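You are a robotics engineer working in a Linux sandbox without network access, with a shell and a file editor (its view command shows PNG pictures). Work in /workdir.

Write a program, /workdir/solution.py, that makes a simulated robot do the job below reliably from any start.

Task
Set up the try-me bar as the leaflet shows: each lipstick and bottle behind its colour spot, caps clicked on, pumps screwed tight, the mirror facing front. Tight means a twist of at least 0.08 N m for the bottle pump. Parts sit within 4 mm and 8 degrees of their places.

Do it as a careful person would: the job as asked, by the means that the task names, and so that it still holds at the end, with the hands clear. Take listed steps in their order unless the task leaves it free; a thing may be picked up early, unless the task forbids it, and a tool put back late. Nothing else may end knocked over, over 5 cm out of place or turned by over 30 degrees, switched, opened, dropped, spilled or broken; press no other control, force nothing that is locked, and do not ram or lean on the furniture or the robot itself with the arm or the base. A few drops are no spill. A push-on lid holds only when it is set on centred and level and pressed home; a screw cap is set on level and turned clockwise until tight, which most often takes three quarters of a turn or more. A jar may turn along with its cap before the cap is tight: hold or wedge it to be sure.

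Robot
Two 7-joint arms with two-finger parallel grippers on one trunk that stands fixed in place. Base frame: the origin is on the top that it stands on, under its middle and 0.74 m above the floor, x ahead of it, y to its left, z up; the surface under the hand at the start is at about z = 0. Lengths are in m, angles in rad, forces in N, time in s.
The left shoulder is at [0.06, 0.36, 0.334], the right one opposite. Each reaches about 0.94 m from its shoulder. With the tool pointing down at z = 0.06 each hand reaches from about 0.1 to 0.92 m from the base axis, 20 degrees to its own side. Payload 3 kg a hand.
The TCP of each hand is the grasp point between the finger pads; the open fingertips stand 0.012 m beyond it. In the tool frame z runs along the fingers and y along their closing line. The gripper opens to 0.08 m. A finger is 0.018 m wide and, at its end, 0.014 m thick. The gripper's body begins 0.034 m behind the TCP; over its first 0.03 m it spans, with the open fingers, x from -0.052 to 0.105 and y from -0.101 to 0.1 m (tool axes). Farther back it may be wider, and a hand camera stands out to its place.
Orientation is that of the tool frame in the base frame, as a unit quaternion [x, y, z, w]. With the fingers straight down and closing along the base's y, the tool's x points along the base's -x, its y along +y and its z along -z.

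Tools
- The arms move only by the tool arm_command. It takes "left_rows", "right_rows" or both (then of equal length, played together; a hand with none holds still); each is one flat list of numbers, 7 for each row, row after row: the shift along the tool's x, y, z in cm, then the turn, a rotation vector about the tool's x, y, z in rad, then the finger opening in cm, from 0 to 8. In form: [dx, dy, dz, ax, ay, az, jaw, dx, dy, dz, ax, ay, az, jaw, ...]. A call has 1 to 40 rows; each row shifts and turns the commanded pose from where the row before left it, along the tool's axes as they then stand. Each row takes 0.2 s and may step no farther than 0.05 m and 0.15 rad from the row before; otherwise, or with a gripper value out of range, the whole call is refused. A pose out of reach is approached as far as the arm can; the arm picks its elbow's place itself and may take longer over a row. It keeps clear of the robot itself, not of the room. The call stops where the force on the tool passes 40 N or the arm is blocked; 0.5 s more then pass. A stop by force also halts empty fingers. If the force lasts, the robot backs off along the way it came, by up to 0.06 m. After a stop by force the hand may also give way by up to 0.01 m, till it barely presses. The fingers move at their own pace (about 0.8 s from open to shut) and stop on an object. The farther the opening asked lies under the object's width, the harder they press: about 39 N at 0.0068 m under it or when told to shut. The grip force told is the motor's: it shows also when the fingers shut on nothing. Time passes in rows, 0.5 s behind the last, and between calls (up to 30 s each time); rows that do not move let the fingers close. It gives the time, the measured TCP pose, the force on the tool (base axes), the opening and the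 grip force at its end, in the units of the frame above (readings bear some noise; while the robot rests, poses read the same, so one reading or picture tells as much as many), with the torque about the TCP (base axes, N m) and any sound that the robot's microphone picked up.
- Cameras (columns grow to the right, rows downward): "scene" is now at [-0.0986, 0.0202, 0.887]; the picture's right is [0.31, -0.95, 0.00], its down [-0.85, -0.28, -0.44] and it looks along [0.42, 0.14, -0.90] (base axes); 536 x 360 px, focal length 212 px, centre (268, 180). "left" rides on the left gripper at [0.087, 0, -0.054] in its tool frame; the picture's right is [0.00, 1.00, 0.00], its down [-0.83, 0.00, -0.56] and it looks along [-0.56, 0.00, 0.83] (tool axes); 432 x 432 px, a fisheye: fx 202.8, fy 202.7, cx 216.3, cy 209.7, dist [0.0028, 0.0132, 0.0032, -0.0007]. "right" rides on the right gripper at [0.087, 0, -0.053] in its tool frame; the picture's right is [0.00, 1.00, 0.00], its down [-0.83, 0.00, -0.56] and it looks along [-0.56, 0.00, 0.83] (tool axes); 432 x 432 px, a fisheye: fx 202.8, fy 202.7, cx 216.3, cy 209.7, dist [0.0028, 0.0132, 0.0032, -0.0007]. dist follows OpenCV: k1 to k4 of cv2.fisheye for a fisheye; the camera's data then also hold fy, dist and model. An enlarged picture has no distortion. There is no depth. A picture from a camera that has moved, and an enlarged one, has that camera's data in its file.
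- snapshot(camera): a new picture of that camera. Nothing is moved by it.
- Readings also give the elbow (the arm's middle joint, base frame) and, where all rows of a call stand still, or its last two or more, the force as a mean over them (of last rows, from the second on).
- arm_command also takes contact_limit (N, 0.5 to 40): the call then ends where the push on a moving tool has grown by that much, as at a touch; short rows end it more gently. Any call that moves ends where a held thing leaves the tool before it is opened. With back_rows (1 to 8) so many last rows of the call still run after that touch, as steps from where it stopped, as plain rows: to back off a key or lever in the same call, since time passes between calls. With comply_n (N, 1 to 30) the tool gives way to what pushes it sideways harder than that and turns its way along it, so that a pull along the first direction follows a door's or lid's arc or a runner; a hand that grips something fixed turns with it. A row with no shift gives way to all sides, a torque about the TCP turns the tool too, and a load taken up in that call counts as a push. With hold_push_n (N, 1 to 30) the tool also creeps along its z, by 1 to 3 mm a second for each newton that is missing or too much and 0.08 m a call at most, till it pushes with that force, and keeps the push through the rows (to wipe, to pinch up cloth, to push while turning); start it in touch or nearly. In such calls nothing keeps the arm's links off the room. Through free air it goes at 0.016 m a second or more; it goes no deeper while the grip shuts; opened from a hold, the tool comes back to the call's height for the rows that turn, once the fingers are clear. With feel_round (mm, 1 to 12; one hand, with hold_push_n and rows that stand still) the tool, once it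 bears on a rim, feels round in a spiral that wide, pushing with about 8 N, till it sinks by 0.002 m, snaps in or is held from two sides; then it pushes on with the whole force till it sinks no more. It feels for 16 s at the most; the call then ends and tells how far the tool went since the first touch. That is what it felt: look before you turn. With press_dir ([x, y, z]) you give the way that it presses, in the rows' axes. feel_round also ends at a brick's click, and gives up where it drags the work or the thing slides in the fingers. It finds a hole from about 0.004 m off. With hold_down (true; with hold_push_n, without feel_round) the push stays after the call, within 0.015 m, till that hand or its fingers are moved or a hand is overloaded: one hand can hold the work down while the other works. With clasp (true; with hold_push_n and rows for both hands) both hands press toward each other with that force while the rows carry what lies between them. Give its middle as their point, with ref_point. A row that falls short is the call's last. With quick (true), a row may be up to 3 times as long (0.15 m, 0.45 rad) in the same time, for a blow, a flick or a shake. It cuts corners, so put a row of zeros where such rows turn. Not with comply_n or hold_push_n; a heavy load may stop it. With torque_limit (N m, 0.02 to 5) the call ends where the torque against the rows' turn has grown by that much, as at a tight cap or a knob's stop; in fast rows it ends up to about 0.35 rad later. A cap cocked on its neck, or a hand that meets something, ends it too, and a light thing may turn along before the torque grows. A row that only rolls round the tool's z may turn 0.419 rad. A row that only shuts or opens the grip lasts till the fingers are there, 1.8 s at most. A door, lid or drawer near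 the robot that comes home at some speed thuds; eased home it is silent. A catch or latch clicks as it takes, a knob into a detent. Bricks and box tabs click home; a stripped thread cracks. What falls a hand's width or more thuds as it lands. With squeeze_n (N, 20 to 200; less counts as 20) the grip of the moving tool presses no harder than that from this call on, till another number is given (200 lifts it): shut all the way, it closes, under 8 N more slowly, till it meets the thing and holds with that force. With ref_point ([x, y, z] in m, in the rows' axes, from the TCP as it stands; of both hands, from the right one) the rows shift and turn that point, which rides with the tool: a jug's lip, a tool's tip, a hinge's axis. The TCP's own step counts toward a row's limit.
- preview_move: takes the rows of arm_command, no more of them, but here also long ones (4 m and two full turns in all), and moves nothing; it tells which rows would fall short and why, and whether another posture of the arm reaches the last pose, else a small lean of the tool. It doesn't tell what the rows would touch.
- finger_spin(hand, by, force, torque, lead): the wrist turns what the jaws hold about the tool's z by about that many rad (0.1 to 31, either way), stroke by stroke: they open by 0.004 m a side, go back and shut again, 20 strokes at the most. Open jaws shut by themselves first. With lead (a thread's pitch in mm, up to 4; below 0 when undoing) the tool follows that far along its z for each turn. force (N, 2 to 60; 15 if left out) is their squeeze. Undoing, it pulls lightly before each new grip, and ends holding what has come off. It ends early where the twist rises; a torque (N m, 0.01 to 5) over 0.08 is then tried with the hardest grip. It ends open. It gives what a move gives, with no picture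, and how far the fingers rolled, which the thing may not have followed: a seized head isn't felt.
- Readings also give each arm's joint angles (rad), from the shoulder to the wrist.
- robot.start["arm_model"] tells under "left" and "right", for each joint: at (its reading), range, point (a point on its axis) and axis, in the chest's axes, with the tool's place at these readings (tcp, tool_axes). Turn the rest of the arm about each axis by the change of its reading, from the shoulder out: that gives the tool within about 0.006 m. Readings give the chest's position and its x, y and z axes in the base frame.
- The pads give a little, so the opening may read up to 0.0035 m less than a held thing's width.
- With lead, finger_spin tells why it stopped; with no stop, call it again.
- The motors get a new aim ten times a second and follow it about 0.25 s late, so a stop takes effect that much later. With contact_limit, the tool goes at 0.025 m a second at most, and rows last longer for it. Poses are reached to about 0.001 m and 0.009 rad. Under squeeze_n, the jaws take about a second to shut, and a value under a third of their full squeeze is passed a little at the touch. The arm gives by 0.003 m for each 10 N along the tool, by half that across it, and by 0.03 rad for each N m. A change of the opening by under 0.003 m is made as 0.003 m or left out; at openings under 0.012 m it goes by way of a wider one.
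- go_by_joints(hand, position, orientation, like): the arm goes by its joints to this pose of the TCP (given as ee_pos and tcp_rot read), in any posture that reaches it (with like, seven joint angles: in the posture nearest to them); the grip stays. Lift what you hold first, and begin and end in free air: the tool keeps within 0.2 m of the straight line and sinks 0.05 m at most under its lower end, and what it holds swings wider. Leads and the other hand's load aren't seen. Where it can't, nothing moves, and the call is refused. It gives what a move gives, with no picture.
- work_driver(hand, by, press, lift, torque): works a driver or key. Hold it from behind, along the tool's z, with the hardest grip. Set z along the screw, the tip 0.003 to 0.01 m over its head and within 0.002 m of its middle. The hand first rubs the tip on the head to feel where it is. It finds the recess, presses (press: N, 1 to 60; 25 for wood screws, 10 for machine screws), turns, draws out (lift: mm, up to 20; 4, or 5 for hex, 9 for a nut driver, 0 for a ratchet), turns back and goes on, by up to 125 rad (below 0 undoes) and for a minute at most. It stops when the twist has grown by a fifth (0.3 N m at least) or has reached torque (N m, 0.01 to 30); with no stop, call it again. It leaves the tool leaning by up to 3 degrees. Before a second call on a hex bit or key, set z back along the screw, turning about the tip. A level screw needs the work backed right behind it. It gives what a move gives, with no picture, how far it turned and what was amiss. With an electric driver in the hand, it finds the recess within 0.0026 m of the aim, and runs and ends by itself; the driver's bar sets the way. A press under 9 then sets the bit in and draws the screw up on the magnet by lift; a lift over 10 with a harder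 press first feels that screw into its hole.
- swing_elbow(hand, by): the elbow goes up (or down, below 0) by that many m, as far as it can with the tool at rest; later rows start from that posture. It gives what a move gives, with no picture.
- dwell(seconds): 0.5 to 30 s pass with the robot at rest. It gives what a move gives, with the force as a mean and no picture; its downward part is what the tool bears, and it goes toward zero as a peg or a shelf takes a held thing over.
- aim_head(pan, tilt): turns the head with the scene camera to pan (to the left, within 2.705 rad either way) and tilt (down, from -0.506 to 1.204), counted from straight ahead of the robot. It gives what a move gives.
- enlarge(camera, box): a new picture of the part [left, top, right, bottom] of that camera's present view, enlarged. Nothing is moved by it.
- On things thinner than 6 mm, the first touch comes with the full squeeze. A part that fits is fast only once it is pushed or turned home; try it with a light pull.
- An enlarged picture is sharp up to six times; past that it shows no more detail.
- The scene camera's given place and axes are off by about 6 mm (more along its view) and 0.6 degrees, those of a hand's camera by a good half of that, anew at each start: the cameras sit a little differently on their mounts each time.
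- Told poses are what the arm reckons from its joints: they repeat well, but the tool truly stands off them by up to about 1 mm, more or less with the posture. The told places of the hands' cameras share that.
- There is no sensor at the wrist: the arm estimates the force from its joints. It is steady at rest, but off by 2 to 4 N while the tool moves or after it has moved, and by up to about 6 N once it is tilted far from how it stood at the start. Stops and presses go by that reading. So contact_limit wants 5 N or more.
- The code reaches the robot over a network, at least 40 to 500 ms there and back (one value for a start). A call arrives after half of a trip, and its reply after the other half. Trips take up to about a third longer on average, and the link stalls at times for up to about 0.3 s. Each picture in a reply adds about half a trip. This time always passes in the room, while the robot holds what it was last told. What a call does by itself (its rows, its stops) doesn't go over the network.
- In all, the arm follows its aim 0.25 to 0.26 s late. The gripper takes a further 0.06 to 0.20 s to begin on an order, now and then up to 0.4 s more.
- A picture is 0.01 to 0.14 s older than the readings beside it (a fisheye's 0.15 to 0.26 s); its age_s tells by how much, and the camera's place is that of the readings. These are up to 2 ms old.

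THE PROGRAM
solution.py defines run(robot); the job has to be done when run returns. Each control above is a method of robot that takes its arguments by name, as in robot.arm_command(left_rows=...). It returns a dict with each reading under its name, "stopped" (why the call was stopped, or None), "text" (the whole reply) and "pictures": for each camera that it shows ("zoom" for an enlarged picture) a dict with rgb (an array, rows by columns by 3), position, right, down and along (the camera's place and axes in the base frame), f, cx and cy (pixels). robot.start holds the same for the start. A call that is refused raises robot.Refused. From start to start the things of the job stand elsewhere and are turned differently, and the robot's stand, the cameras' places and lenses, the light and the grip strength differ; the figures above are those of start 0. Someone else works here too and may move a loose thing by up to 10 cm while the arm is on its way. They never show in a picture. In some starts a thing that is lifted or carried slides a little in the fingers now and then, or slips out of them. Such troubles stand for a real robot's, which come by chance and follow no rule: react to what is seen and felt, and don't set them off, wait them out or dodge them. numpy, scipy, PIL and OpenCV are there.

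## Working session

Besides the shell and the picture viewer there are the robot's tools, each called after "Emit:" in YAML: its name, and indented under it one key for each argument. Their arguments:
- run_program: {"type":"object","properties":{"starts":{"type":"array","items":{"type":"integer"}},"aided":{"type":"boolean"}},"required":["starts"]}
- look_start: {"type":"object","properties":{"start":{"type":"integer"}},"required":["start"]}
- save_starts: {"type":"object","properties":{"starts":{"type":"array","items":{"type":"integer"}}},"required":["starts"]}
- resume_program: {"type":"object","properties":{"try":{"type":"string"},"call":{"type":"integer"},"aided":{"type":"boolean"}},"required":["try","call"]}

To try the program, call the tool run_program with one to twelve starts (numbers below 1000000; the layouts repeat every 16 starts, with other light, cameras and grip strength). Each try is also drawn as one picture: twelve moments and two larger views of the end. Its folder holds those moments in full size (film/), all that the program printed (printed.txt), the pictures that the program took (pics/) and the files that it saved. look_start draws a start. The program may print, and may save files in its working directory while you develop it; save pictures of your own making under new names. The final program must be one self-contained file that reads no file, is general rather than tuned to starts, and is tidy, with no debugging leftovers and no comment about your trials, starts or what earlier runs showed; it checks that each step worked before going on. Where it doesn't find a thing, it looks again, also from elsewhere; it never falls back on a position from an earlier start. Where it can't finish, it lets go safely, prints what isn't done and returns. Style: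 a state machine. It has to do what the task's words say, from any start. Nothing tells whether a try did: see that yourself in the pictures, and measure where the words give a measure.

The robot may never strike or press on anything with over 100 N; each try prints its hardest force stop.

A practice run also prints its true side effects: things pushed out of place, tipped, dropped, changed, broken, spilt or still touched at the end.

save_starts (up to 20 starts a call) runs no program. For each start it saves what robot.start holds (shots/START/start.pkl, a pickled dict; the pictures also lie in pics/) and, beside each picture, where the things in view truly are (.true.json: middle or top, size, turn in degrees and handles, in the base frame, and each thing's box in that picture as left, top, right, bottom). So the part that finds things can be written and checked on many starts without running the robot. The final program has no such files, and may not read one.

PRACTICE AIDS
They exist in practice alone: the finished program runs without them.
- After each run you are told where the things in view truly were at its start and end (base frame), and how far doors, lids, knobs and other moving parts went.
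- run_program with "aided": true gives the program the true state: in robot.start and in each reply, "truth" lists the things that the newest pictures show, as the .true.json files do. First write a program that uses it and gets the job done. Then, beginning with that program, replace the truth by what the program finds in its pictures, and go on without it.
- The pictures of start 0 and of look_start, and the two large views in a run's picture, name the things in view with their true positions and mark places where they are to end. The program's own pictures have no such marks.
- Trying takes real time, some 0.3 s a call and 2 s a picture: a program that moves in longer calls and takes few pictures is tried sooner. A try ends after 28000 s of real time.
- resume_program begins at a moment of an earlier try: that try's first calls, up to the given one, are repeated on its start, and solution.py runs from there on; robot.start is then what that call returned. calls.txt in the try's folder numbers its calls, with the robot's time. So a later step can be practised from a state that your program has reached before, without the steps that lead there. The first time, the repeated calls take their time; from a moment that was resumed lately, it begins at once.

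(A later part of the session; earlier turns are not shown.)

View /workdir/v/a.png

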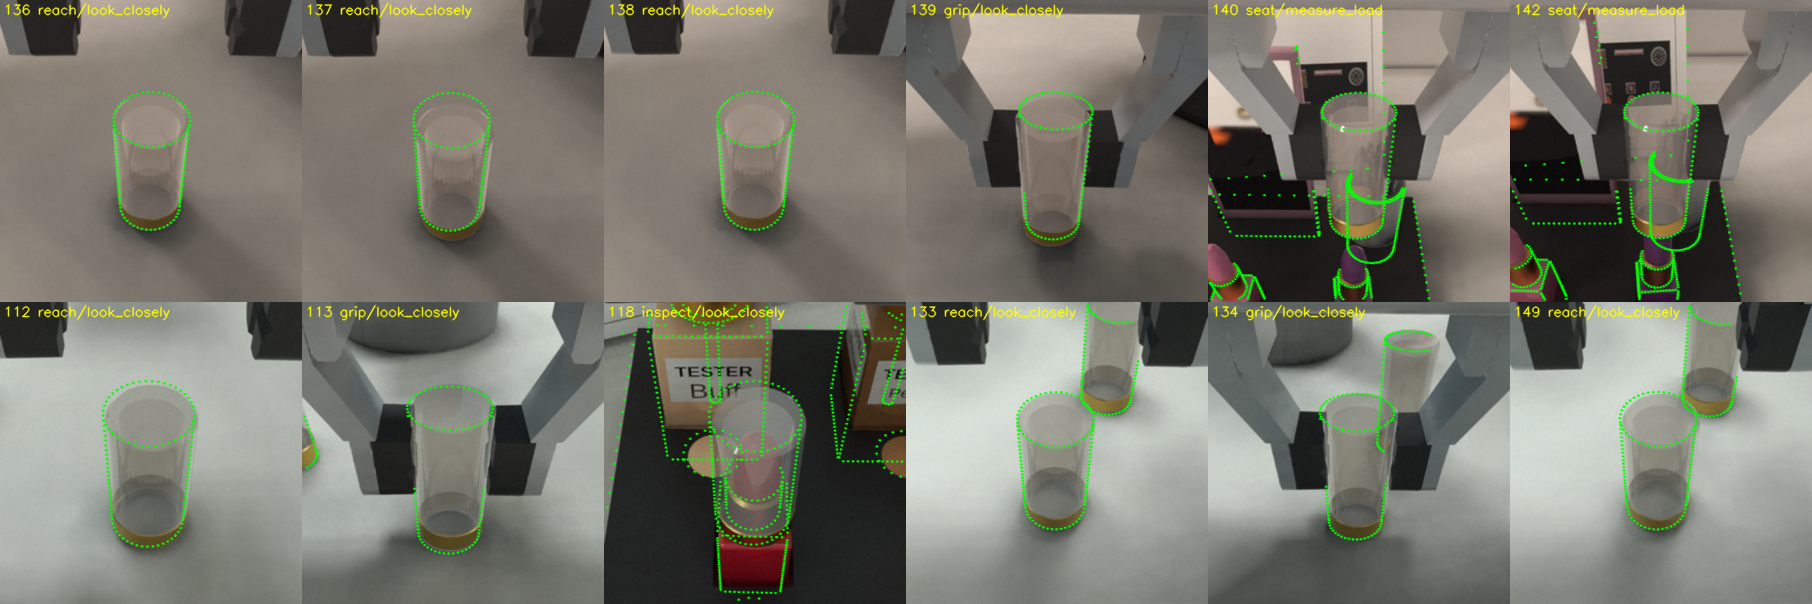

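```bash
cd /workdir && wc -l src/*.py dev/*.py && cat src/p1_geom.py src/p2_view.py
```

```text
   195 src/p1_geom.py
   223 src/p2_view.py
   191 src/p3_arm.py
    79 src/p4_things.py
   218 src/p5_find.py
   154 src/p6_plan.py
   322 src/p7_job.py
    47 dev/base0.py
    25 dev/c1.py
    19 dev/c2.py
    15 dev/c3.py
    33 dev/c4.py
    13 dev/c5.py
    27 dev/c6.py
    42 dev/c7.py
    10 dev/c8.py
    39 dev/c9.py
    54 dev/cal0.py
    11 dev/cl.py
    21 dev/data.py
    88 dev/dbg.py
    49 dev/dims.py
    44 dev/exp1.py
    32 dev/exp2.py
    45 dev/exp3.py
    20 dev/lay.py
    19 dev/log.py
    39 dev/plan1.py
    14 dev/show.py
     7 dev/sub.py
    17 dev/tiles.py
    10 dev/util.py
  2122 total
"""Sets up the try-me bar: bottles, pumps, swab pot and mirror, lipsticks, caps.

Lengths are in metres, angles in radians, poses are 4x4 matrices in the base frame.
"""
import copy
import enum
import functools
import itertools
from dataclasses import dataclass

import cv2
import numpy as np
from scipy import ndimage
from scipy.optimize import least_squares, linear_sum_assignment
from scipy.spatial.transform import Rotation

MM = 1e-3
DEG = np.pi / 180


# ---------------------------------------------------------------- poses

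def pose(position=(0, 0, 0), turn=(0, 0, 0)):
    """The pose with this position and this rotation vector."""
    T = np.eye(4)
    T[:3, :3] = Rotation.from_rotvec(np.array(turn, float)).as_matrix()
    T[:3, 3] = position
    return T


def upright(x=0.0, y=0.0, z=0.0, yaw=0.0):
    return pose((x, y, z), (0, 0, yaw))


def raised(T, by):
    return upright(z=by) @ T


def inverse(T):
    return np.linalg.inv(T)


def apply(T, points):
    return np.asarray(points) @ T[:3, :3].T + T[:3, 3]


def turn_of(T):
    return Rotation.from_matrix(T[:3, :3]).as_rotvec()


def yaw_of(T):
    return np.arctan2(T[1, 0], T[0, 0])


def lean_of(T):
    return np.arccos(np.clip(T[2, 2], -1, 1))


def norm(v):
    return np.sqrt(np.einsum("...i,...i", v, v))


def unit(v):
    return v / np.maximum(norm(v), 1e-12)[..., None]


def wrapped(angle, period=2 * np.pi):
    return (angle + period / 2) % period - period / 2


def gap(A, B):
    """The level distance between two poses."""
    return norm(A[:2, 3] - B[:2, 3])


# ---------------------------------------------------------------- shapes

def corners_of(low, high):
    return np.array(list(itertools.product(*zip(low, high))))


def line(a, b, step):
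    """Points and tangents along a straight edge."""
    a, b = np.array(a, float), np.array(b, float)
    n = int(np.clip(norm(b - a) / step, 5, 24))
    share = (np.arange(n)[:, None] + 1) / (n + 1)
    return a + share * (b - a), np.tile(unit(b - a), (n, 1))


def circle(x, y, z, radius, step):
    """Points and tangents along a level circle."""
    a = np.linspace(0, 2 * np.pi, max(12, int(2 * np.pi * radius / step)), endpoint=False)
    return (np.c_[x + radius * np.cos(a), y + radius * np.sin(a), z + 0 * a],
            np.c_[-np.sin(a), np.cos(a), 0 * a])


class Block:
    """A box with level faces; its sizes are given in mm."""

    def __init__(self, width, depth, low, high, x=0, y=0):
        self.middle = np.array([x, y, (low + high) / 2]) * MM
        self.half = np.array([width, depth, high - low]) * MM / 2

    def distance(self, points):
        q = np.abs(points - self.middle) - self.half
        return norm(np.maximum(q, 0)) + np.minimum(q.max(-1), 0)

    def edges(self, eye, step):
        signs = [np.array(s) for s in itertools.product((-1, 1), repeat=3)]
        return [line(self.middle + a * self.half, self.middle + b * self.half, step)
                for a, b in itertools.combinations(signs, 2)
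                if (a != b).sum() == 1 and (self.half[2] > 0 or a[2] == b[2] == 1)]

    def skin(self, step):
        ticks = [np.linspace(-half, half, int(2 * half / step) + 2) for half in self.half]
        faces = [np.meshgrid(*(t[[0, -1]] if k == axis else t for k, t in enumerate(ticks))) for axis in range(3)]
        return self.middle + np.concatenate([np.stack(face, -1).reshape(-1, 3) for face in faces])


class Round(Block):
    """An upright cylinder; its sizes are given in mm."""

    def __init__(self, diameter, low, high, x=0, y=0):
        super().__init__(diameter, diameter, low, high, x, y)

    def distance(self, points):
        p = points - self.middle
        q = np.stack([norm(p[..., :2]), np.abs(p[..., 2])], -1) - self.half[1:]
        return norm(np.maximum(q, 0)) + np.minimum(q.max(-1), 0)

    def edges(self, eye, step):
        (x, y, z), (radius, _, half) = self.middle, self.half
        edges = [circle(x, y, level, radius, step) for level in {z - half, z + half}]
        away = np.hypot(eye[0] - x, eye[1] - y)
        if half > 0 and away > 1.2 * radius:
            for side in (-1, 1):
                a = np.arctan2(eye[1] - y, eye[0] - x) + side * np.arccos(radius / away)
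                u, v = x + radius * np.cos(a), y + radius * np.sin(a)
                edges.append(line((u, v, z - half), (u, v, z + half), step))
        return edges

    def skin(self, step):
        p = super().skin(step) - self.middle
        return self.middle + np.c_[unit(p[:, :2]) * np.abs(p[:, :2]).max(1)[:, None], p[:, 2]]


class Shape:
    """Solids with sharp edges, flat marks on them, and soft solids that only take up room.

    The origin is in the middle of the foot; period is the turn after which it looks the same (0: round).
    """

    def __init__(self, solids, marks=(), soft=(), period=2 * np.pi, step=1.5 * MM):
        self.drawn = [*solids, *marks]
        self.solids = [*solids, *soft]
        self.period, self.step = period, step
        self.low = np.min([s.middle - s.half for s in self.solids], 0)
        self.high = np.max([s.middle + s.half for s in self.solids], 0)
        self.middle = (self.low + self.high) / 2
        self.corners = corners_of(self.low, self.high)

    def distance(self, points):
        return np.min([s.distance(points) for s in self.solids], 0)

    def shows_yaw(self, T):
        return self.period > 0 or np.sin(lean_of(T)) > 0.5

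    def around(self, T, margin):
        """The corners of a box that holds the shape in the pose T, with a margin."""
        return apply(T, corners_of(self.low - margin, self.high + margin))

    @functools.lru_cache
    def skin(self, step):
        """Points all over its surface, about step apart."""
        return np.concatenate([s.skin(step) for s in self.solids])

    def hides(self, eye, points):
        """Which of the points the shape hides from the eye (all in its own frame)."""
        way = eye - points
        with np.errstate(divide="ignore", invalid="ignore"):
            a, b = (self.low - points) / way, (self.high - points) / way
        enter, leave = np.minimum(a, b).max(1).clip(0, 1), np.maximum(a, b).min(1).clip(0, 1)
        hidden = leave > enter
        if hidden.any():
            share = enter[hidden, None] + (leave - enter)[hidden, None] * np.linspace(0, 1, 24) ** 1.5
            rays = points[hidden, None] + share[..., None] * way[hidden, None]
            hidden[hidden] = (self.distance(rays) < -0.05 * MM).any(1)
        return hidden

    def edges(self, eye):
        """Points and tangents of the edges that show from the eye."""
        pieces = [piece for s in self.drawn for piece in s.edges(eye, self.step)]
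        points, tangents = (np.concatenate(part) for part in zip(*pieces))
        shown = ~self.hides(eye, points)
        return points[shown], tangents[shown]


# ---------------------------------------------------------------- pictures

FAINT_EDGE = 0.012


def sample(image, pixels):
    """The image's values at these (column, row) places, interpolated."""
    flat = np.float32(pixels).reshape(-1, 2)
    grid = np.pad(flat, ((0, 512 - len(flat) % 512), (0, 0))).reshape(-1, 512, 2)
    values = cv2.remap(image, grid, None, cv2.INTER_LINEAR, borderMode=cv2.BORDER_REPLICATE)
    return values.reshape(grid.size // 2, -1)[:len(flat)].reshape(pixels.shape[:-1] + image.shape[2:])


def blurred(image, sigma):
    return cv2.GaussianBlur(np.float32(image), (0, 0), sigma)


def disc(radius):
    return cv2.getStructuringElement(cv2.MORPH_ELLIPSE, (2 * int(radius) + 1,) * 2)


def stitched(pictures):
    """One picture from enlarged pictures that a camera took from one place."""
    f = min(picture["f"] for picture in pictures)
    spans = [(np.array([(0, 0), p["rgb"].shape[1::-1]]) - (p["cx"], p["cy"])) * f / p["f"] for p in pictures]
    low, high = np.min(spans, (0, 1)), np.max(spans, (0, 1))
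    total = 0
    for picture, span in zip(pictures, spans):
        scale, rgb = f / picture["f"], picture["rgb"]
        weight = np.outer(*(np.bartlett(n + 2)[1:-1] for n in rgb.shape[:2]))[..., None] ** 2
        warp = np.c_[scale * np.eye(2), span[0] - low + (scale - 1) / 2]
        total += cv2.warpAffine(np.dstack([rgb * weight, weight]), warp, np.int32(high - low))
    nearest = ndimage.distance_transform_edt(total[..., 3] == 0, return_distances=False, return_indices=True)
    total = total[tuple(nearest)]
    return dict(pictures[0], rgb=total[..., :3] / total[..., 3:], f=f, cx=-low[0], cy=-low[1])


class View:
    """An enlarged picture. mend corrects its camera's told pose; white is the table's colour in it.

    screens lists the shapes, with their poses, that may hide something from it.
    """

    def __init__(self, picture, mend, white):
        self.told = np.eye(4)
        axes = np.array([picture["right"], picture["down"], picture["along"]]).T
        self.told[:3, :3] = Rotation.from_matrix(axes).as_matrix()
        self.told[:3, 3] = picture["position"]
        self.camera, self.white = self.told @ mend, white
        self.f = picture["f"]
        self.centre = np.array([picture["cx"], picture["cy"]]) - 0.5
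        self.rgb = blurred(picture["rgb"], 0.8)
        self.tone = np.log(self.rgb + 25)
        self.detail = blurred(norm(blurred(self.tone, 1.0) - blurred(self.tone, 2.5)), 2)
        self.size = np.array(self.rgb.shape[1::-1])
        self.screens, self.grains = [], {}

    @property
    def eye(self):
        return self.camera[:3, 3]

    def behind(self, screens):
        """The same view with more screens."""
        view = copy.copy(self)
        view.screens = [*self.screens, *screens]
        return view

    def project(self, points):
        q = (points - self.eye) @ self.camera[:3, :3]
        return q[..., :2] / np.maximum(q[..., 2:], 1e-4) * self.f + self.centre

    def on_level(self, pixels, z):
        """Where the rays through these pixels meet the level z."""
        flat = (pixels - self.centre) / self.f
        rays = np.concatenate([flat, np.ones_like(flat[..., :1])], -1) @ self.camera[:3, :3].T
        return self.eye + rays * (z - self.eye[2]) / np.minimum(rays[..., 2:], -1e-4)

    def frames(self, points):
        pixels = self.project(points)
        return ((pixels > 3) & (pixels < self.size - 4)).all(-1)

    def shows(self, points):
        shown = self.frames(points)
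        for shape, T in self.screens:
            back = inverse(T)
            shown[shown] = ~shape.hides(apply(back, self.eye), apply(back, points[shown]))
        return shown

    def pixel(self, point):
        """The size of a pixel at this point."""
        return max((point - self.eye) @ self.camera[:3, 2], 0.01) / self.f

    def colours(self, points):
        """The hue in degrees and the depth of the colour seen at these points."""
        red, green, blue = np.moveaxis(np.log(sample(self.rgb, self.project(points)) / self.white + 0.1), -1, 0)
        a, b = red - green, (red + green - 2 * blue) / np.sqrt(3)
        return np.degrees(np.arctan2(b, a)), np.hypot(a, b)

    def grain(self, sigma):
        """For each pixel, twice the angle of the edge's normal, as a vector that is long at clear edges."""
        sigma = max(round(2 * sigma) / 2, 0.7)
        if sigma not in self.grains:
            soft = blurred(self.tone, sigma) * np.float32(np.hypot(sigma, 1.2) / 10)
            gx, gy = cv2.Sobel(soft, cv2.CV_32F, 1, 0), cv2.Sobel(soft, cv2.CV_32F, 0, 1)
            xx, xy, yy = (np.einsum("ijk,ijk->ij", *pair) for pair in ((gx, gx), (gx, gy), (gy, gy)))
            self.grains[sigma] = np.dstack([xx - yy, 2 * xy]) / (xx + yy + (3 * FAINT_EDGE) ** 2)[..., None] ** 0.85
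        return self.grains[sigma]

    def strange(self):
        """Two masks: where the table should show past the screens, and where something else shows there."""
        pixels = np.dstack(np.meshgrid(*(np.arange(2, n - 2, 5) for n in self.size)))
        table = cv2.erode(cv2.resize(np.uint8(self.shows(self.on_level(pixels, 0))), self.size), disc(7))
        busy = np.uint8(self.detail > 0.011 + np.percentile(self.detail, 30))
        regions, _ = ndimage.label(cv2.morphologyEx(busy, cv2.MORPH_CLOSE, disc(5)) == 0)
        enclosed = np.uint8((regions == 0) | (np.bincount(regions.ravel())[regions] < 4000))
        return np.float32(np.dstack([table, table * cv2.erode(enclosed, disc(2))]))

    def outline(self, shape, T):
        """The shape's visible edge points (own frame), their pixels and their normals there."""
        points, tangents = shape.edges(apply(inverse(T), self.eye))
        shown = self.shows(apply(T, points))
        points, tangents = points[shown], tangents[shown]
        pixels = self.project(apply(T, points))
        along = self.project(apply(T, points + 0.1 * MM * tangents)) - pixels
        long = norm(along) * self.pixel(T[:3, 3]) > 0.02 * MM
        return points[long], pixels[long], unit(along[long])[:, ::-1] * (1, -1)

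    def edges_near(self, pixels, normals, reach):
        """For each pixel, the offset along its normal to the likeliest edge, and that edge's strength."""
        offsets = np.arange(-reach - 1.5, reach + 1.6, 0.5)
        across = pixels[:, None] + offsets[:, None] * normals[:, None]
        aside = normals[:, None, ::-1] * (1, -1)
        profile = np.mean([sample(self.tone, across + k * aside) for k in (-2, -1, 0, 1, 2)], 0)
        slope, offsets = norm(profile[:, 2:] - profile[:, :-2]), offsets[2:-2]
        before, here, after = slope[:, :-2], slope[:, 1:-1], slope[:, 2:]
        peaks = here * ((here >= before) & (here >= after))
        best = (np.sqrt(peaks) * np.exp(-(offsets / reach) ** 2)).argmax(1)
        before, here, after, strength = (a[np.arange(len(best)), best] for a in (before, here, after, peaks))
        finer = 0.25 * (after - before) / np.maximum(2 * here - before - after, 1e-6)
        return offsets[best] + finer.clip(-0.25, 0.25), strength


def fit_edges(views, shape, T, free=None, reaches=(2, 1.2, 0.8, 0.6), axes=None):
    """Moves the shape till its edges lie on the pictures' edges, and returns its pose.

    free marks the shifts and turns that may change, in the frame axes; if these are left out, the
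    shape moves as on a table. reaches are the search widths in mm.
    """
    if free is None:
        free = (1, 1, 0, 0, 0, shape.shows_yaw(T))
    nudges = np.diag([0.1 * MM] * 3 + [0.003] * 3)[np.flatnonzero(free)]

    def moved(by):
        frame = pose(apply(T, shape.middle)) if axes is None else axes
        return frame @ pose(by[:3], by[3:]) @ inverse(frame) @ T

    for reach in reaches:
        rows, nudged = [], [moved(nudge) for nudge in nudges]
        for view in views:
            points, pixels, normals = view.outline(shape, T)
            if len(points) >= 10:
                width = max(reach * MM / view.pixel(apply(T, points.mean(0))), 2.0)
                offsets, strength = view.edges_near(pixels, normals, width)
                slopes = [((view.project(apply(N, points)) - pixels) * normals).sum(1) for N in nudged]
                rows.append(np.column_stack([strength, offsets / width, *(s / width for s in slopes)]))
        if not rows:
            break
        rows = np.concatenate(rows)
        strength, offsets, slopes = rows[:, 0], rows[:, 1], rows[:, 2:]
        trust = strength ** 2 / (strength ** 2 + (2 * FAINT_EDGE) ** 2)
        step = np.zeros(len(nudges))
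        for spread in (0.7, 0.5, 0.3, 0.3):
            weights = trust / (1 + ((offsets - slopes @ step) / spread) ** 2) ** 2
            step = np.linalg.solve(slopes.T * weights @ slopes + 1e-3 * np.eye(len(nudges)),
                                   slopes.T * weights @ offsets)
        T = moved(step @ nudges)
    return T


def outline_share(views, shape, T):
    """The share of the shape's outline that lies on edges which run the same way."""
    met = [np.zeros(10)]
    for view in views:
        points, pixels, normals = view.outline(shape, T)
        if len(points) >= 10:
            near = max(0.5 * MM / view.pixel(apply(T, points.mean(0))), 1.0)
            offsets, strength = view.edges_near(pixels, normals, 2 * near)
            nx, ny = normals.T
            grain = unit(sample(view.grain(0), pixels + offsets[:, None] * normals))
            alike = (grain * np.c_[nx * nx - ny * ny, 2 * nx * ny]).sum(1) > 0.7
            met.append(alike & (strength > FAINT_EDGE) & (np.abs(offsets) < near))
    return np.concatenate(met).mean()


def search_edges(views, shape, guesses, shifts, blur):
    """Of all guessed poses, each moved by all shifts, the one whose outline meets the most edges."""
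    scores = np.zeros((len(guesses), len(shifts)))
    for view in views:
        grain = view.grain(blur / view.pixel(guesses[0][:3, 3]))
        for k, T in enumerate(guesses):
            points, _, normals = view.outline(shape, T)
            if len(points) >= 10:
                nx, ny = normals.T
                met = sample(grain, view.project(apply(T, points) + shifts[:, None]))
                scores[k] += (met[..., 0] * (nx * nx - ny * ny) + met[..., 1] * (2 * nx * ny)).clip(0).mean(1)
    guess, shift = np.unravel_index(scores.argmax(), scores.shape)
    return pose(shifts[shift]) @ guesses[guess]


def spread_over(reach, step, u=(1, 0, 0), v=(0, 1, 0)):
    """A grid of shifts along the directions u and v."""
    ticks = np.arange(-round(reach / step), round(reach / step) + 1) * step
    return (ticks[:, None, None] * np.asarray(u) + ticks[None, :, None] * np.asarray(v)).reshape(-1, 3)


def fit_resting(views, shape, T, reach, turns=(0,)):
    """The pose of a thing that rests within reach of the pose T, turned by about one of the turns."""
    step, middle = np.clip(reach / 8, 0.8 * MM, 4 * MM), pose(apply(T, shape.middle))
    guesses = [middle @ upright(yaw=turn) @ inverse(middle) @ T for turn in (turns if shape.shows_yaw(T) else [0])]
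    T = search_edges(views, shape, guesses, spread_over(reach, step), step / 2)
    return fit_edges(views, shape, T, reaches=(max(2, step / MM), 1.6, 1.0, 0.6))
```

```bash
cd /workdir && cat src/p3_arm.py src/p4_things.py
```

```text
# ---------------------------------------------------------------- the robot

DOWN = pose(turn=(0, np.pi, 0))
CAMERA_MOUNT = pose((0.087, 0, -0.0535), (0, -0.595, 0)) @ upright(yaw=np.pi / 2)
WIDE_OPEN = 0.08
ROW_LIMIT = 40
WRIST_BEHIND, WRIST_NEAREST, WRIST_FARTHEST, WRIST_TWIST = 0.207, 0.288, 0.77, 2.65
STAND = Shape([Round(106, 0, 50), Block(150, 56, 40, 125)]), np.eye(4)


class Setback(Exception):
    """A step did not go as planned; the job takes stock and tries again."""


@functools.lru_cache
def hand_shape(opening):
    """The gripper, open by so many mm, with its camera and the wrist, in the tool's frame."""
    fingers = [Block(width, outer - inner, low, high, y=side * (opening + outer + inner) / 2)
               for side in (-1, 1)
               for width, inner, outer, low, high in ((18, 0, 15, -7, 12), (20, 6, 21, -15, -7), (21, 9, 27, -34, -15))]
    return Shape([*fingers, Block(46, 206, -55, -34)],
                 soft=[Block(64, 206, -110, -55), Block(28, 34, -91, -50, x=-42), Block(40, 32, -90, -60, x=93),
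                       Block(18, 32, -60, -52, x=91), Block(50, 14, -105, -72, x=55), Block(50, 180, -165, -110),
                       Round(112, -290, -110)])


def limb(a, b, thickness):
    """The shape and the pose of a link that runs from the point a to the point b."""
    way, cap = unit(b - a), 0.4 * thickness
    return (Shape([Round(thickness, -cap, norm(b - a) / MM + cap)]),
            pose(a, unit(np.cross((0, 0, 1), way)) * np.arccos(way[2])))


def steps_between(A, B, stride, swing=0.0):
    """The poses along the straight way from A to B, which turns by swing about the vertical."""
    turn = turn_of(inverse(A) @ upright(yaw=-swing) @ B)
    n = int(max(norm(B[:3, 3] - A[:3, 3]) / stride, (norm(turn) + abs(swing)) / (4 * stride))) + 1
    return [pose(A[:3, 3] + (B - A)[:3, 3] * share, (0, 0, swing * share)) @ pose(-A[:3, 3]) @ A @ pose(turn=turn * share)
            for share in np.arange(1, n + 1) / n]


class Camera:
    """One of the robot's cameras. mend corrects its told pose; white is the table's colour in it."""

    def __init__(self, robot, name):
        self.robot, self.name = robot, name
        self.whole = robot.snapshot(camera=name)["pictures"][name]
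        self.mend, self.white = np.eye(4), np.full(3, 180.0)

    def enlarge(self, *groups):
        """One view from an enlarged picture of each group of pixels."""
        size, pictures = np.array(self.whole["rgb"].shape[1::-1]), []
        for pixels in groups:
            low = np.clip(pixels.min(0), 0, size - 24)
            box = [float(v) for v in (*low, *np.clip(pixels.max(0), low + 24, size))]
            pictures.append(self.robot.enlarge(camera=self.name, box=box)["pictures"]["zoom"])
        return View(stitched(pictures) if len(pictures) > 1 else pictures[0], self.mend, self.white)


class Rig:
    """The robot with its newest readings, its two arms and its scene camera."""

    def __init__(self, robot):
        self.robot = robot
        self.readings = robot.aim_head(pan=0.1, tilt=1.08)
        self.camera = Camera(robot, "scene")
        self.arms = [Arm(self, "left"), Arm(self, "right")]

    def act(self, control, **arguments):
        self.readings = getattr(self.robot, control)(**arguments)
        return self.readings

    def look(self, *groups):
        """A view of these groups of points from the scene camera, which knows what the robot hides."""
        whole = View(self.camera.whole, self.camera.mend, self.camera.white)
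        view = self.camera.enlarge(*(whole.project(points) for points in groups))
        return view.behind([STAND, *(part for arm in self.arms for part in arm.body())])


class Arm:
    """One arm with its gripper and camera; aim is the pose and jaw the opening that it was last told."""

    def __init__(self, rig, side):
        self.rig, self.side = rig, side
        self.sign = 1 if side == "left" else -1
        self.shoulder = np.array([0.06, 0.36 * self.sign, 0.334])
        self.column = limb(self.shoulder * (1, 1, 0), self.shoulder, 190)
        self.parked = upright(0.36, 0.64 * self.sign, 0.4, 0.6 * self.sign) @ DOWN
        self.camera = Camera(rig.robot, side)
        self.aim, self.jaw = self.tool, WIDE_OPEN

    def reading(self, name):
        return np.array(self.rig.readings[f"{self.side}_{name}"])

    @property
    def tool(self):
        return pose(self.reading("ee_pos"), Rotation.from_quat(self.reading("tcp_rot")).as_rotvec())

    @property
    def opening(self):
        return float(self.reading("opening"))

    def holds(self, width):
        return self.jaw == 0 and abs(self.opening - width) < 3.5 * MM

    def body(self):
        elbow, wrist = self.reading("elbow"), apply(self.tool, (0, 0, -WRIST_BEHIND))
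        return [self.column, limb(self.shoulder, elbow, 220), limb(elbow, wrist, 220),
                (hand_shape(round(self.opening / MM)), self.tool)]

    def posture(self, T):
        """The wrist's distance and bearing from the shoulder, and its twist from the middle of its range."""
        x, y, _ = apply(T, (0, 0, -WRIST_BEHIND)) - self.shoulder
        bearing = np.arctan2(y, x)
        return np.hypot(x, y), bearing, wrapped(np.arctan2(-T[0, 1], T[1, 1]) - bearing + self.sign * np.pi / 4)

    def within_reach(self, T):
        """The pose T, moved out from the shoulder if it is too near to it."""
        distance, bearing, _ = self.posture(T)
        return upright(*max(WRIST_NEAREST - distance, 0) * np.array([np.cos(bearing), np.sin(bearing)])) @ T

    def route(self, start, goal, level, stride=0.035):
        """The poses on the way up to the level, across round the shoulder, and down to the goal."""
        A, B = raised(start, level - start[2, 3]), raised(goal, level - goal[2, 3])
        across = steps_between(A, B, stride, sum(self.posture(B)[1:]) - sum(self.posture(A)[1:]))
        path = [start, A, A, *map(self.within_reach, across[:-1]), B, B, goal, goal]
        return [T for pair in zip(path, path[1:]) for T in steps_between(*pair, 1.05 * stride)]

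    def rows(self, poses):
        rows = []
        for A, B in zip([self.aim, *poses], poses):
            step = inverse(A) @ B
            rows += [*step[:3, 3] * 100, *turn_of(step), self.jaw * 100]
        return {f"{self.side}_rows": [float(v) for v in rows]}

    def reaches(self, *goals):
        """Whether the arm can go to these poses, one after the other, each from above."""
        poses = [T for pair in zip([self.aim, *goals], goals) for T in self.route(*pair, 0.22, 0.2)]
        return "every row is in reach" in self.rig.robot.preview_move(**self.rows(poses[:ROW_LIMIT]))["text"]

    def play(self, poses, **options):
        """Plays one row for each pose. Returns the reply; the aim follows where the arm stopped short."""
        reply = self.rig.act("arm_command", **self.rows(poses), **options)
        miss = inverse(poses[-1]) @ self.tool
        short = norm(miss[:3, 3]) > 2.5 * MM or norm(turn_of(miss)) > 0.025
        self.aim = self.tool if short or reply["stopped"] else poses[-1]
        return reply

    def follow(self, poses):
        """Moves through free air."""
        for first in range(0, len(poses), ROW_LIMIT):
            stretch = poses[first:first + ROW_LIMIT]
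            stopped = self.play(stretch)["stopped"]
            miss = inverse(stretch[-1]) @ self.tool
            if stopped or norm(miss[:3, 3]) > 12 * MM or norm(turn_of(miss)) > 0.05:
                raise Setback(f"the {self.side} arm did not get there ({stopped or 'out of reach'})")

    def move(self, goal):
        self.follow([*steps_between(self.aim, goal, 0.025), goal])

    def travel(self, goal, level):
        self.follow(self.route(self.aim, goal, level))

    def settle(self, goal, point=(0, 0, 0)):
        """Moves to the goal, then nudges the tool till this point of it is where the goal puts it."""
        self.move(goal)
        for _ in range(4):
            miss = inverse(self.tool) @ goal
            if norm((apply(miss, point) - point) * (1, 1, 0.5)) < 0.4 * MM and norm(turn_of(miss)) < 0.01:
                break
            self.play([self.aim @ pose(0.8 * miss[:3, 3], 0.8 * turn_of(miss))])
        self.aim = goal

    def feel_down(self, depth, force):
        """Goes straight down by depth or till the push has grown by force. Returns the reply."""
        return self.play(steps_between(self.aim, raised(self.aim, -depth), max(2 * MM, depth / 35)),
                         contact_limit=force)

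    def grip(self, opening, **options):
        self.jaw = min(opening, WIDE_OPEN)
        return self.play([self.aim] * 2, **options)

    def look(self, points):
        """A view of these points from the hand's camera, which knows what the robot hides."""
        lens, q = self.camera.whole, apply(inverse(self.tool @ CAMERA_MOUNT @ self.camera.mend), points)
        angle = np.minimum(np.arctan2(norm(q[:, :2]), q[:, 2]), 0.9)
        bent = angle * np.polyval([*lens["dist"][::-1], 1], angle ** 2)
        view = self.camera.enlarge(unit(q[:, :2]) * bent[:, None] * lens["f"] + (lens["cx"], lens["cy"]))
        return view.behind([STAND, self.column, (Shape(hand_shape(round(self.opening / MM)).drawn), self.tool)])


# ---------------------------------------------------------------- the things of the job

@dataclass(eq=False)
class Paint:
    """A colour: its hue and the hue's spread in degrees, and the range of its depth."""
    hue: float
    spread: float
    palest: float
    deepest: float

    def matches(self, view, points):
        hue, depth = view.colours(points)
        beyond = depth - depth.clip(self.palest, self.deepest)
        return np.exp(-(wrapped(hue - self.hue, 360) / self.spread) ** 4 - (beyond / 0.04) ** 2)


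class Speckle:
    """The look of a bundle of swabs: colourless and full of fine detail."""

    @staticmethod
    def matches(view, points):
        around = view.project(points)[..., None, :] + spread_over(4, 4)[:, :2]
        return (sample(view.detail, around).min(-1) / 0.04 - 0.7).clip(0, 1) * (view.colours(points)[1] < 0.1)


class Shade:
    """The look of clear plastic: colourless, and a little darker than the table all round it."""

    @staticmethod
    def matches(view, points):
        ring = circle(0, 0, 0, 26 * MM, 12 * MM)[0]
        inside, around = (sample(view.tone, view.project(points[..., None, :] + r)).mean(-1) for r in (ring / 5, ring))
        darker = np.percentile(around, 40, -1) - inside.mean(-1)
        return (darker / 0.05).clip(0, 1) * (darker < 0.45) * (view.colours(points)[1] < 0.16)


@dataclass(eq=False)
class Kind:
    """A sort of thing. painted gives the heights (mm) between which its paint shows; stance is its
    pose over its place on the table; the fingers hold it by its width at one of the heights grips (mm)."""
    name: str
    shape: Shape
    paint: Paint = None
    painted: tuple = ()
    stance: np.ndarray = None
    width: float = 0.0
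    grips: tuple = ()


BAR_TOP = 32
LIPSTICK_COLUMNS, BOTTLE_COLUMNS = (-99, -33, 33, 99), (-112, -46)
SPOTS = ([Round(22, BAR_TOP, BAR_TOP, x, -56) for x in LIPSTICK_COLUMNS]
         + [Round(20, BAR_TOP, BAR_TOP, x, 8) for x in BOTTLE_COLUMNS])
SPOT_PLACES = np.array([spot.middle for spot in SPOTS])
LIPSTICK_SHAPE = Shape([Block(19.1, 19.1, 0, 36.7), Round(15, 36.7, 51.5)], soft=[Round(12.5, 51.5, 71)], period=np.pi / 2)
BOTTLE_SHAPE = Shape([Block(36, 36, 0, 62), Round(18, 62, 73)], [Round(12, 73, 73)], period=np.pi / 2, step=2 * MM)

BAR = Kind("bar", Shape([], [*SPOTS, Block(290, 144, BAR_TOP, BAR_TOP)], [Block(290, 144, 0, BAR_TOP)], step=3 * MM))
LEAFLET = Kind("leaflet", Shape([], [Block(420, 297, 0, 0, y=148.5)], [Block(420, 297, -40, 0, y=148.5)], step=8 * MM),
               stance=pose((0, 0, 4 * MM), (60 * DEG, 0, 0)))
HOLDER = Kind("pump holder", Shape([Block(110, 50, 0, 56)], period=np.pi, step=4 * MM), stance=upright())
REST = Kind("mirror rest", Shape([Block(96, 50, 0, 22)], period=np.pi, step=4 * MM), stance=upright())
BOTTLES = [Kind(f"{name} bottle", BOTTLE_SHAPE, paint, (48, 62), upright(), 36 * MM, (54, 60))
           for name, paint in (("buff", Paint(62, 8, 0.3, 0.48)), ("pecan", Paint(62, 7, 0.56, 0.8)))]
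LIPSTICKS = [Kind(f"{name} lipstick", LIPSTICK_SHAPE, paint, (8, 66), upright(), 19.5 * MM, (41,))
             for name, paint in (("ruby", Paint(26, 12, 0.55, 1.7)), ("coral", Paint(51, 9, 0.62, 1.4)),
                                 ("petal", Paint(5, 15, 0.3, 0.52)), ("plum", Paint(-32, 22, 0.17, 0.8)))]
PUMP = Kind("pump", Shape([Round(25.2, 0, 19.5), Round(15.6, 27, 39.5), Round(4, -48, 0)], [], [Round(9, 19.5, 27)], 0),
            Paint(77, 9, 0.5, 1.4), (3, 17), upright(z=56 * MM), 25 * MM, (14.5, 17.5))
MIRROR = Kind("mirror", Shape([Block(69, 6, 0, 125)], period=np.pi, step=4 * MM),
              Paint(7, 16, 0.13, 0.33), (122, 125), pose((0, 0, 4 * MM), (-3 * DEG, 0, 0)), 6 * MM, (110, 116))
POT = Kind("swab pot", Shape([Round(36, 0, 57.5)], [Round(33, 57.5, 57.5)], [Round(30, 57.5, 78)], 0),
           Speckle, (64, 76), upright(), 36 * MM, (51, 58))
CAP = Kind("cap", Shape([Round(20.6, 0, 41.5)], period=0), Shade, (8, 36), upright(), 20.5 * MM, (32, 40))
WALL = Shape([], [Block(0, 200, 0, 0, y=y) for y in range(-400, 500, 200)], [Block(20, 1500, 500, 500, x=10)], step=8 * MM)
MIRROR_IN_REST = Shape([Block(69, 6, 18, 125), Block(96, 50, -4, 18)], step=4 * MM)
PUMP_SEATS = (-32 * MM, 32 * MM)
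```

```bash
cd /workdir && cat src/p5_find.py
```

```text
# ---------------------------------------------------------------- finding things

CELL = 5 * MM
TABLE_TOP = np.dstack(np.meshgrid(np.arange(0.06, 0.72, CELL), np.arange(-0.58, 0.62, CELL), 0.0))
ROOM = TABLE_TOP[:, :, None] + np.outer(np.arange(12, 130, 15), (0, 0, MM))
ALIKE, STILL_ALIKE = 0.42, 0.3


def peaks(response, apart, floor, most):
    """The rows and the columns of the highest local maxima."""
    rows, columns = np.nonzero((response >= cv2.dilate(response, disc(apart))) & (response > floor))
    order = np.argsort(-response[rows, columns])[:most]
    return rows[order], columns[order]


def find_bar(view):
    """The bar's pose, from its pattern of bright spots on black, or None."""
    cell, low, high = 2 * MM, TABLE_TOP[0, 0], TABLE_TOP[-1, -1]
    grid = np.dstack(np.meshgrid(np.arange(low[0], high[0], cell), np.arange(low[1], high[1], cell), BAR_TOP * MM))
    plan = sample(view.tone, view.project(grid)).max(-1)
    spotty = (cv2.erode(plan, disc(3)) - cv2.dilate(plan, disc(8) - np.pad(disc(7), 1))).clip(0)
    near_spot = np.minimum(cv2.dilate(spotty, disc(2)), 0.3)
    best, most = None, 1.3
    for a, b in itertools.permutations(grid[peaks(blurred(spotty, 1.5), 5, 0.02, 40)][:, :2], 2):
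        if abs(norm(b - a) - norm(SPOT_PLACES[3] - SPOT_PLACES[0])) < 10 * MM:
            T = upright(*(a + b) / 2, yaw=np.arctan2(*(b - a)[::-1])) @ upright(y=-SPOT_PLACES[0, 1])
            score = sample(near_spot, (apply(T, SPOT_PLACES) - low)[:, :2] / cell).sum()
            if score > most:
                best, most = T, score
    return None if best is None else fit_resting([view], BAR.shape, best, 4 * MM)


def find_leaflet(view):
    guesses = [upright(0.5, 0, 0, yaw * DEG) @ LEAFLET.stance for yaw in range(-114, -65, 2)]
    T = search_edges([view], LEAFLET.shape, guesses, spread_over(0.3, 6 * MM, (0.6, 0, 0)), 3 * MM)
    return fit_edges([view], LEAFLET.shape, T, reaches=(6, 4, 2))


def find_wall(view, leaflet):
    """The pose of the wall, from its foot line; if that does not show, it may be right behind the leaflet."""
    nearest, view = upright(LEAFLET.shape.around(leaflet, 0)[:, 0].max()), view.behind([(LEAFLET.shape, leaflet)])
    T = search_edges([view], WALL, [nearest], np.outer(np.arange(-5, 100), (2 * MM, 0, 0)), 2 * MM)
    T = fit_edges([view], WALL, T, (1, 0, 0, 0, 0, 1), (4, 3))
    return T @ upright(-6 * MM) if outline_share([view], WALL, T) > 0.5 else nearest


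def calibrate(camera, views, bar, doubt):
    """Mends the camera, and its views, from the bar's spots. Returns the bar's pose, which may be off by doubt."""
    sights = []
    for view in views:
        T = fit_resting([view], BAR.shape, bar, 25 * MM)
        T = fit_edges([view], BAR.shape, T, [1] * 6, (4, 3, 2, 1.2, 0.8, 0.6))
        if outline_share([view], BAR.shape, T) > 0.5:
            sights.append((view, view.project(apply(T, SPOT_PLACES))))
    if 2 * len(sights) <= len(views):
        raise Setback(f"the {camera.name} camera does not show the bar well enough")

    def misses(x):
        spots = apply(bar @ upright(x[6], x[7], 0, x[8]), SPOT_PLACES)
        for view in views:
            view.camera = view.told @ pose(x[:3], x[3:6])
        return np.concatenate([x[:3] / (6 * MM), x[3:6] / (0.6 * DEG), x[6:] / doubt,
                               *((view.project(spots) - pixels).ravel() * view.pixel(spots.mean(0)) / (0.3 * MM)
                                 for view, pixels in sights)])

    x = least_squares(misses, np.zeros(9), x_scale=MM, loss="soft_l1").x
    colours = np.concatenate([view.rgb[::4, ::4].reshape(-1, 3) for view in views])
    camera.mend = pose(x[:3], x[3:6])
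    camera.white[:] = np.median(colours[colours.sum(1) > np.median(colours.sum(1))], 0)
    return bar @ upright(x[6], x[7], 0, x[8])


def spot_order(views, bar, kinds, spots):
    """The kinds in the order of the spots that have their colours."""
    spots = apply(bar, spots)
    matches = [sum(kind.paint.matches(view, spots) * view.shows(spots) for view in views) for kind in kinds]
    return [kinds[k] for k in linear_sum_assignment(np.log(np.transpose(matches) + 1e-9), maximize=True)[1]]


def painted_places(views, kind):
    """The places on the table over which the views agree that this kind's paint shows."""
    levels, paint, most = np.linspace(*kind.painted, 4) * MM + kind.stance[2, 3], kind.paint, 40
    found, count = np.zeros((2, *TABLE_TOP.shape[:2]))
    for view, level in itertools.product(views, levels):
        framed = view.frames(TABLE_TOP + (0, 0, level))
        found[framed] += paint.matches(view, TABLE_TOP[framed] + (0, 0, level))
        count += framed
    return TABLE_TOP[peaks(blurred(found / (count + len(levels) / 2), 1), 5, 0.06, most)]


def likeness(views, kind, T):
    """How well the views bear out that a thing of this kind has about the pose T, from 0 to 1."""
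    share = np.mean([outline_share([view], kind.shape, fit_edges([view], kind.shape, T, reaches=(2, 1)))
                     for view in views])
    if kind.paint is None:
        return share
    axis = apply(T, np.outer(np.linspace(*kind.painted, 12), (0, 0, MM)))
    faces = [axis + 0.35 * kind.width * unit(np.cross(np.cross(T[:3, 2], view.eye - axis), T[:3, 2])) for view in views]
    return share * np.sqrt(0.1 + 1.8 * np.mean([kind.paint.matches(*pair) for pair in zip(views, faces)]))


def faces_front(views, T):
    """Whether the mirror's glass, and not its painted back, is on the front of the pose T."""
    face, vote = apply(T, spread_over(20 * MM, 10 * MM, (1, 0, 0), (0, 0, 1.8)) + (0, 0, 70 * MM)), 0
    for view in views:
        side = -unit(view.eye - face.mean(0)) @ T[:3, 1]
        vote += side * abs(side) * (0.4 - MIRROR.paint.matches(view, face[view.shows(face)])).sum()
    return vote >= 0


@dataclass(eq=False)
class Thing:
    """A thing on the table; its pose is None while it is lost or in a hand."""
    kind: Kind
    pose: np.ndarray = None


class Table:
    """What is known to be where, and the room that other, unknown things take up."""

    def __init__(self):
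        self.things = [Thing(kind) for kind in (BAR, LEAFLET, *BOTTLES[::-1], *LIPSTICKS, HOLDER, PUMP, PUMP,
                                                MIRROR, REST, POT, CAP, CAP, CAP, CAP)]
        self.bar, self.leaflet = self.things[:2]
        self.clutter = np.zeros((0, 3))

    def known(self, kind):
        return [thing for thing in self.things if thing.kind is kind and thing.pose is not None]

    def screens(self, *but):
        return [(thing.kind.shape, thing.pose) for thing in self.things if thing.pose is not None and thing not in but]

    def fits(self, thing, T):
        """Whether the other things leave room for this thing's middle in the pose T."""
        shape = thing.kind.shape
        core = apply(T, shape.solids[0].middle)
        return all(other.distance(apply(inverse(at), core)) > 0.6 * shape.solids[0].half.min()
                   for other, at in self.screens(thing)) or thing.kind in (MIRROR, REST)

    def showing(self, views, thing, T):
        """The sharpest few views that would show most of the thing in the pose T."""
        shape = thing.kind.shape.solids[0]
        body = apply(T, corners_of(shape.middle - 0.7 * shape.half, shape.middle + 0.9 * shape.half))
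        views = [view.behind(self.screens(thing)) for view in views
                 if view.frames(body).all() and view.pixel(body[0]) < 1.7 * MM]
        views = sorted((view for view in views if view.shows(body).sum() >= 4), key=lambda view: view.pixel(body[0]))
        return views[:3]

    def measure(self, views, thing, T, reach, turns=(0,)):
        """Looks for the thing near the pose T. Returns its likeness (None if hidden) and its pose."""
        views = self.showing(views, thing, T)
        if not views:
            return None, T
        T = fit_resting(views, thing.kind.shape, T, reach, turns)
        if thing.kind is MIRROR and thing.pose is None and not faces_front(views, T):
            T = fit_resting(views, MIRROR.shape, upright(*T[:2, 3], 0, yaw_of(T) + np.pi) @ MIRROR.stance, 10 * MM)
        return likeness(views, thing.kind, T), T

    def strange_room(self, views):
        """For each place and level, the share of the views that show something unknown there."""
        votes = np.zeros((*ROOM.shape[:-1], 2))
        for view in views:
            framed = view.frames(ROOM)
            votes[framed] += sample(view.behind(self.screens()).strange(), view.project(ROOM[framed]))
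        return votes[..., 1] / (votes[..., 0] + 0.15)

    def guesses(self, views, kind):
        """Poses near which a thing of this kind may stand, likeliest first, with a reach and turns to search."""
        turns = np.arange(0, kind.shape.period + DEG, 8 * DEG)
        if kind is PUMP:
            for holder, seat in itertools.product(self.known(HOLDER), PUMP_SEATS):
                yield holder.pose @ upright(seat) @ kind.stance, 5 * MM, turns
        elif kind is HOLDER:
            for place in painted_places(views, PUMP):
                yield pose(place), 44 * MM, turns
        elif kind is MIRROR:
            for place in painted_places(views, kind):
                T = pose(place) @ kind.stance
                near = [view for view in views if view.shows(apply(T, MIRROR_IN_REST.corners)).mean() > 0.6]
                yield fit_resting(near[:4], MIRROR_IN_REST, T, 48 * MM, np.arange(0, 360, 8) * DEG), 5 * MM, [0]
        elif kind is REST:
            for mirror in self.known(MIRROR):
                yield upright(*mirror.pose[:2, 3], 0, yaw_of(mirror.pose)), 5 * MM, [0]
        elif kind is CAP:
            filled = self.strange_room(views)[..., :3].mean(-1)
            for place in TABLE_TOP[peaks(blurred(filled, 1.4) - blurred(filled, 4), 4, 0.1, 40)]:
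                yield pose(place), 14 * MM, turns
        else:
            for place in painted_places(views, kind):
                yield pose(place), 14 * MM, turns

    def search(self, views):
        """Looks all over the views for the things that are lost."""
        for kind in dict.fromkeys(thing.kind for thing in self.things[2:] if thing.pose is None):
            lost = [thing for thing in self.things if thing.kind is kind and thing.pose is None]
            finds = (self.measure(views, lost[0], *guess) for guess in self.guesses(views, kind)
                     if self.fits(lost[0], guess[0]))
            finds = list(itertools.islice((find for find in finds if find[0] is not None), 2 + 3 * len(lost)))
            for alike, T in sorted(finds, key=lambda find: -find[0]):
                if lost and alike > ALIKE and self.fits(lost[0], T):
                    lost.pop().pose = T

    def review(self, views, things):
        """Measures again those of the things that the views should show; what is not there is lost."""
        for thing in things:
            showing = self.showing(views, thing, thing.pose)
            if showing and likeness(showing, thing.kind, thing.pose) < 0.12:
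                thing.pose = None

    def map_clutter(self, views):
        """Notes the room that unknown things take up."""
        filled = np.minimum.accumulate(self.strange_room(views) > 0.6, -1)
        points = ROOM[ndimage.binary_opening(filled, np.ones((4, 4, 1)))]
        for shape, T in self.screens():
            points = points[shape.distance(apply(inverse(T), points)) > 25 * MM]
        self.clutter = points + (0, 0, 15 * MM)
```

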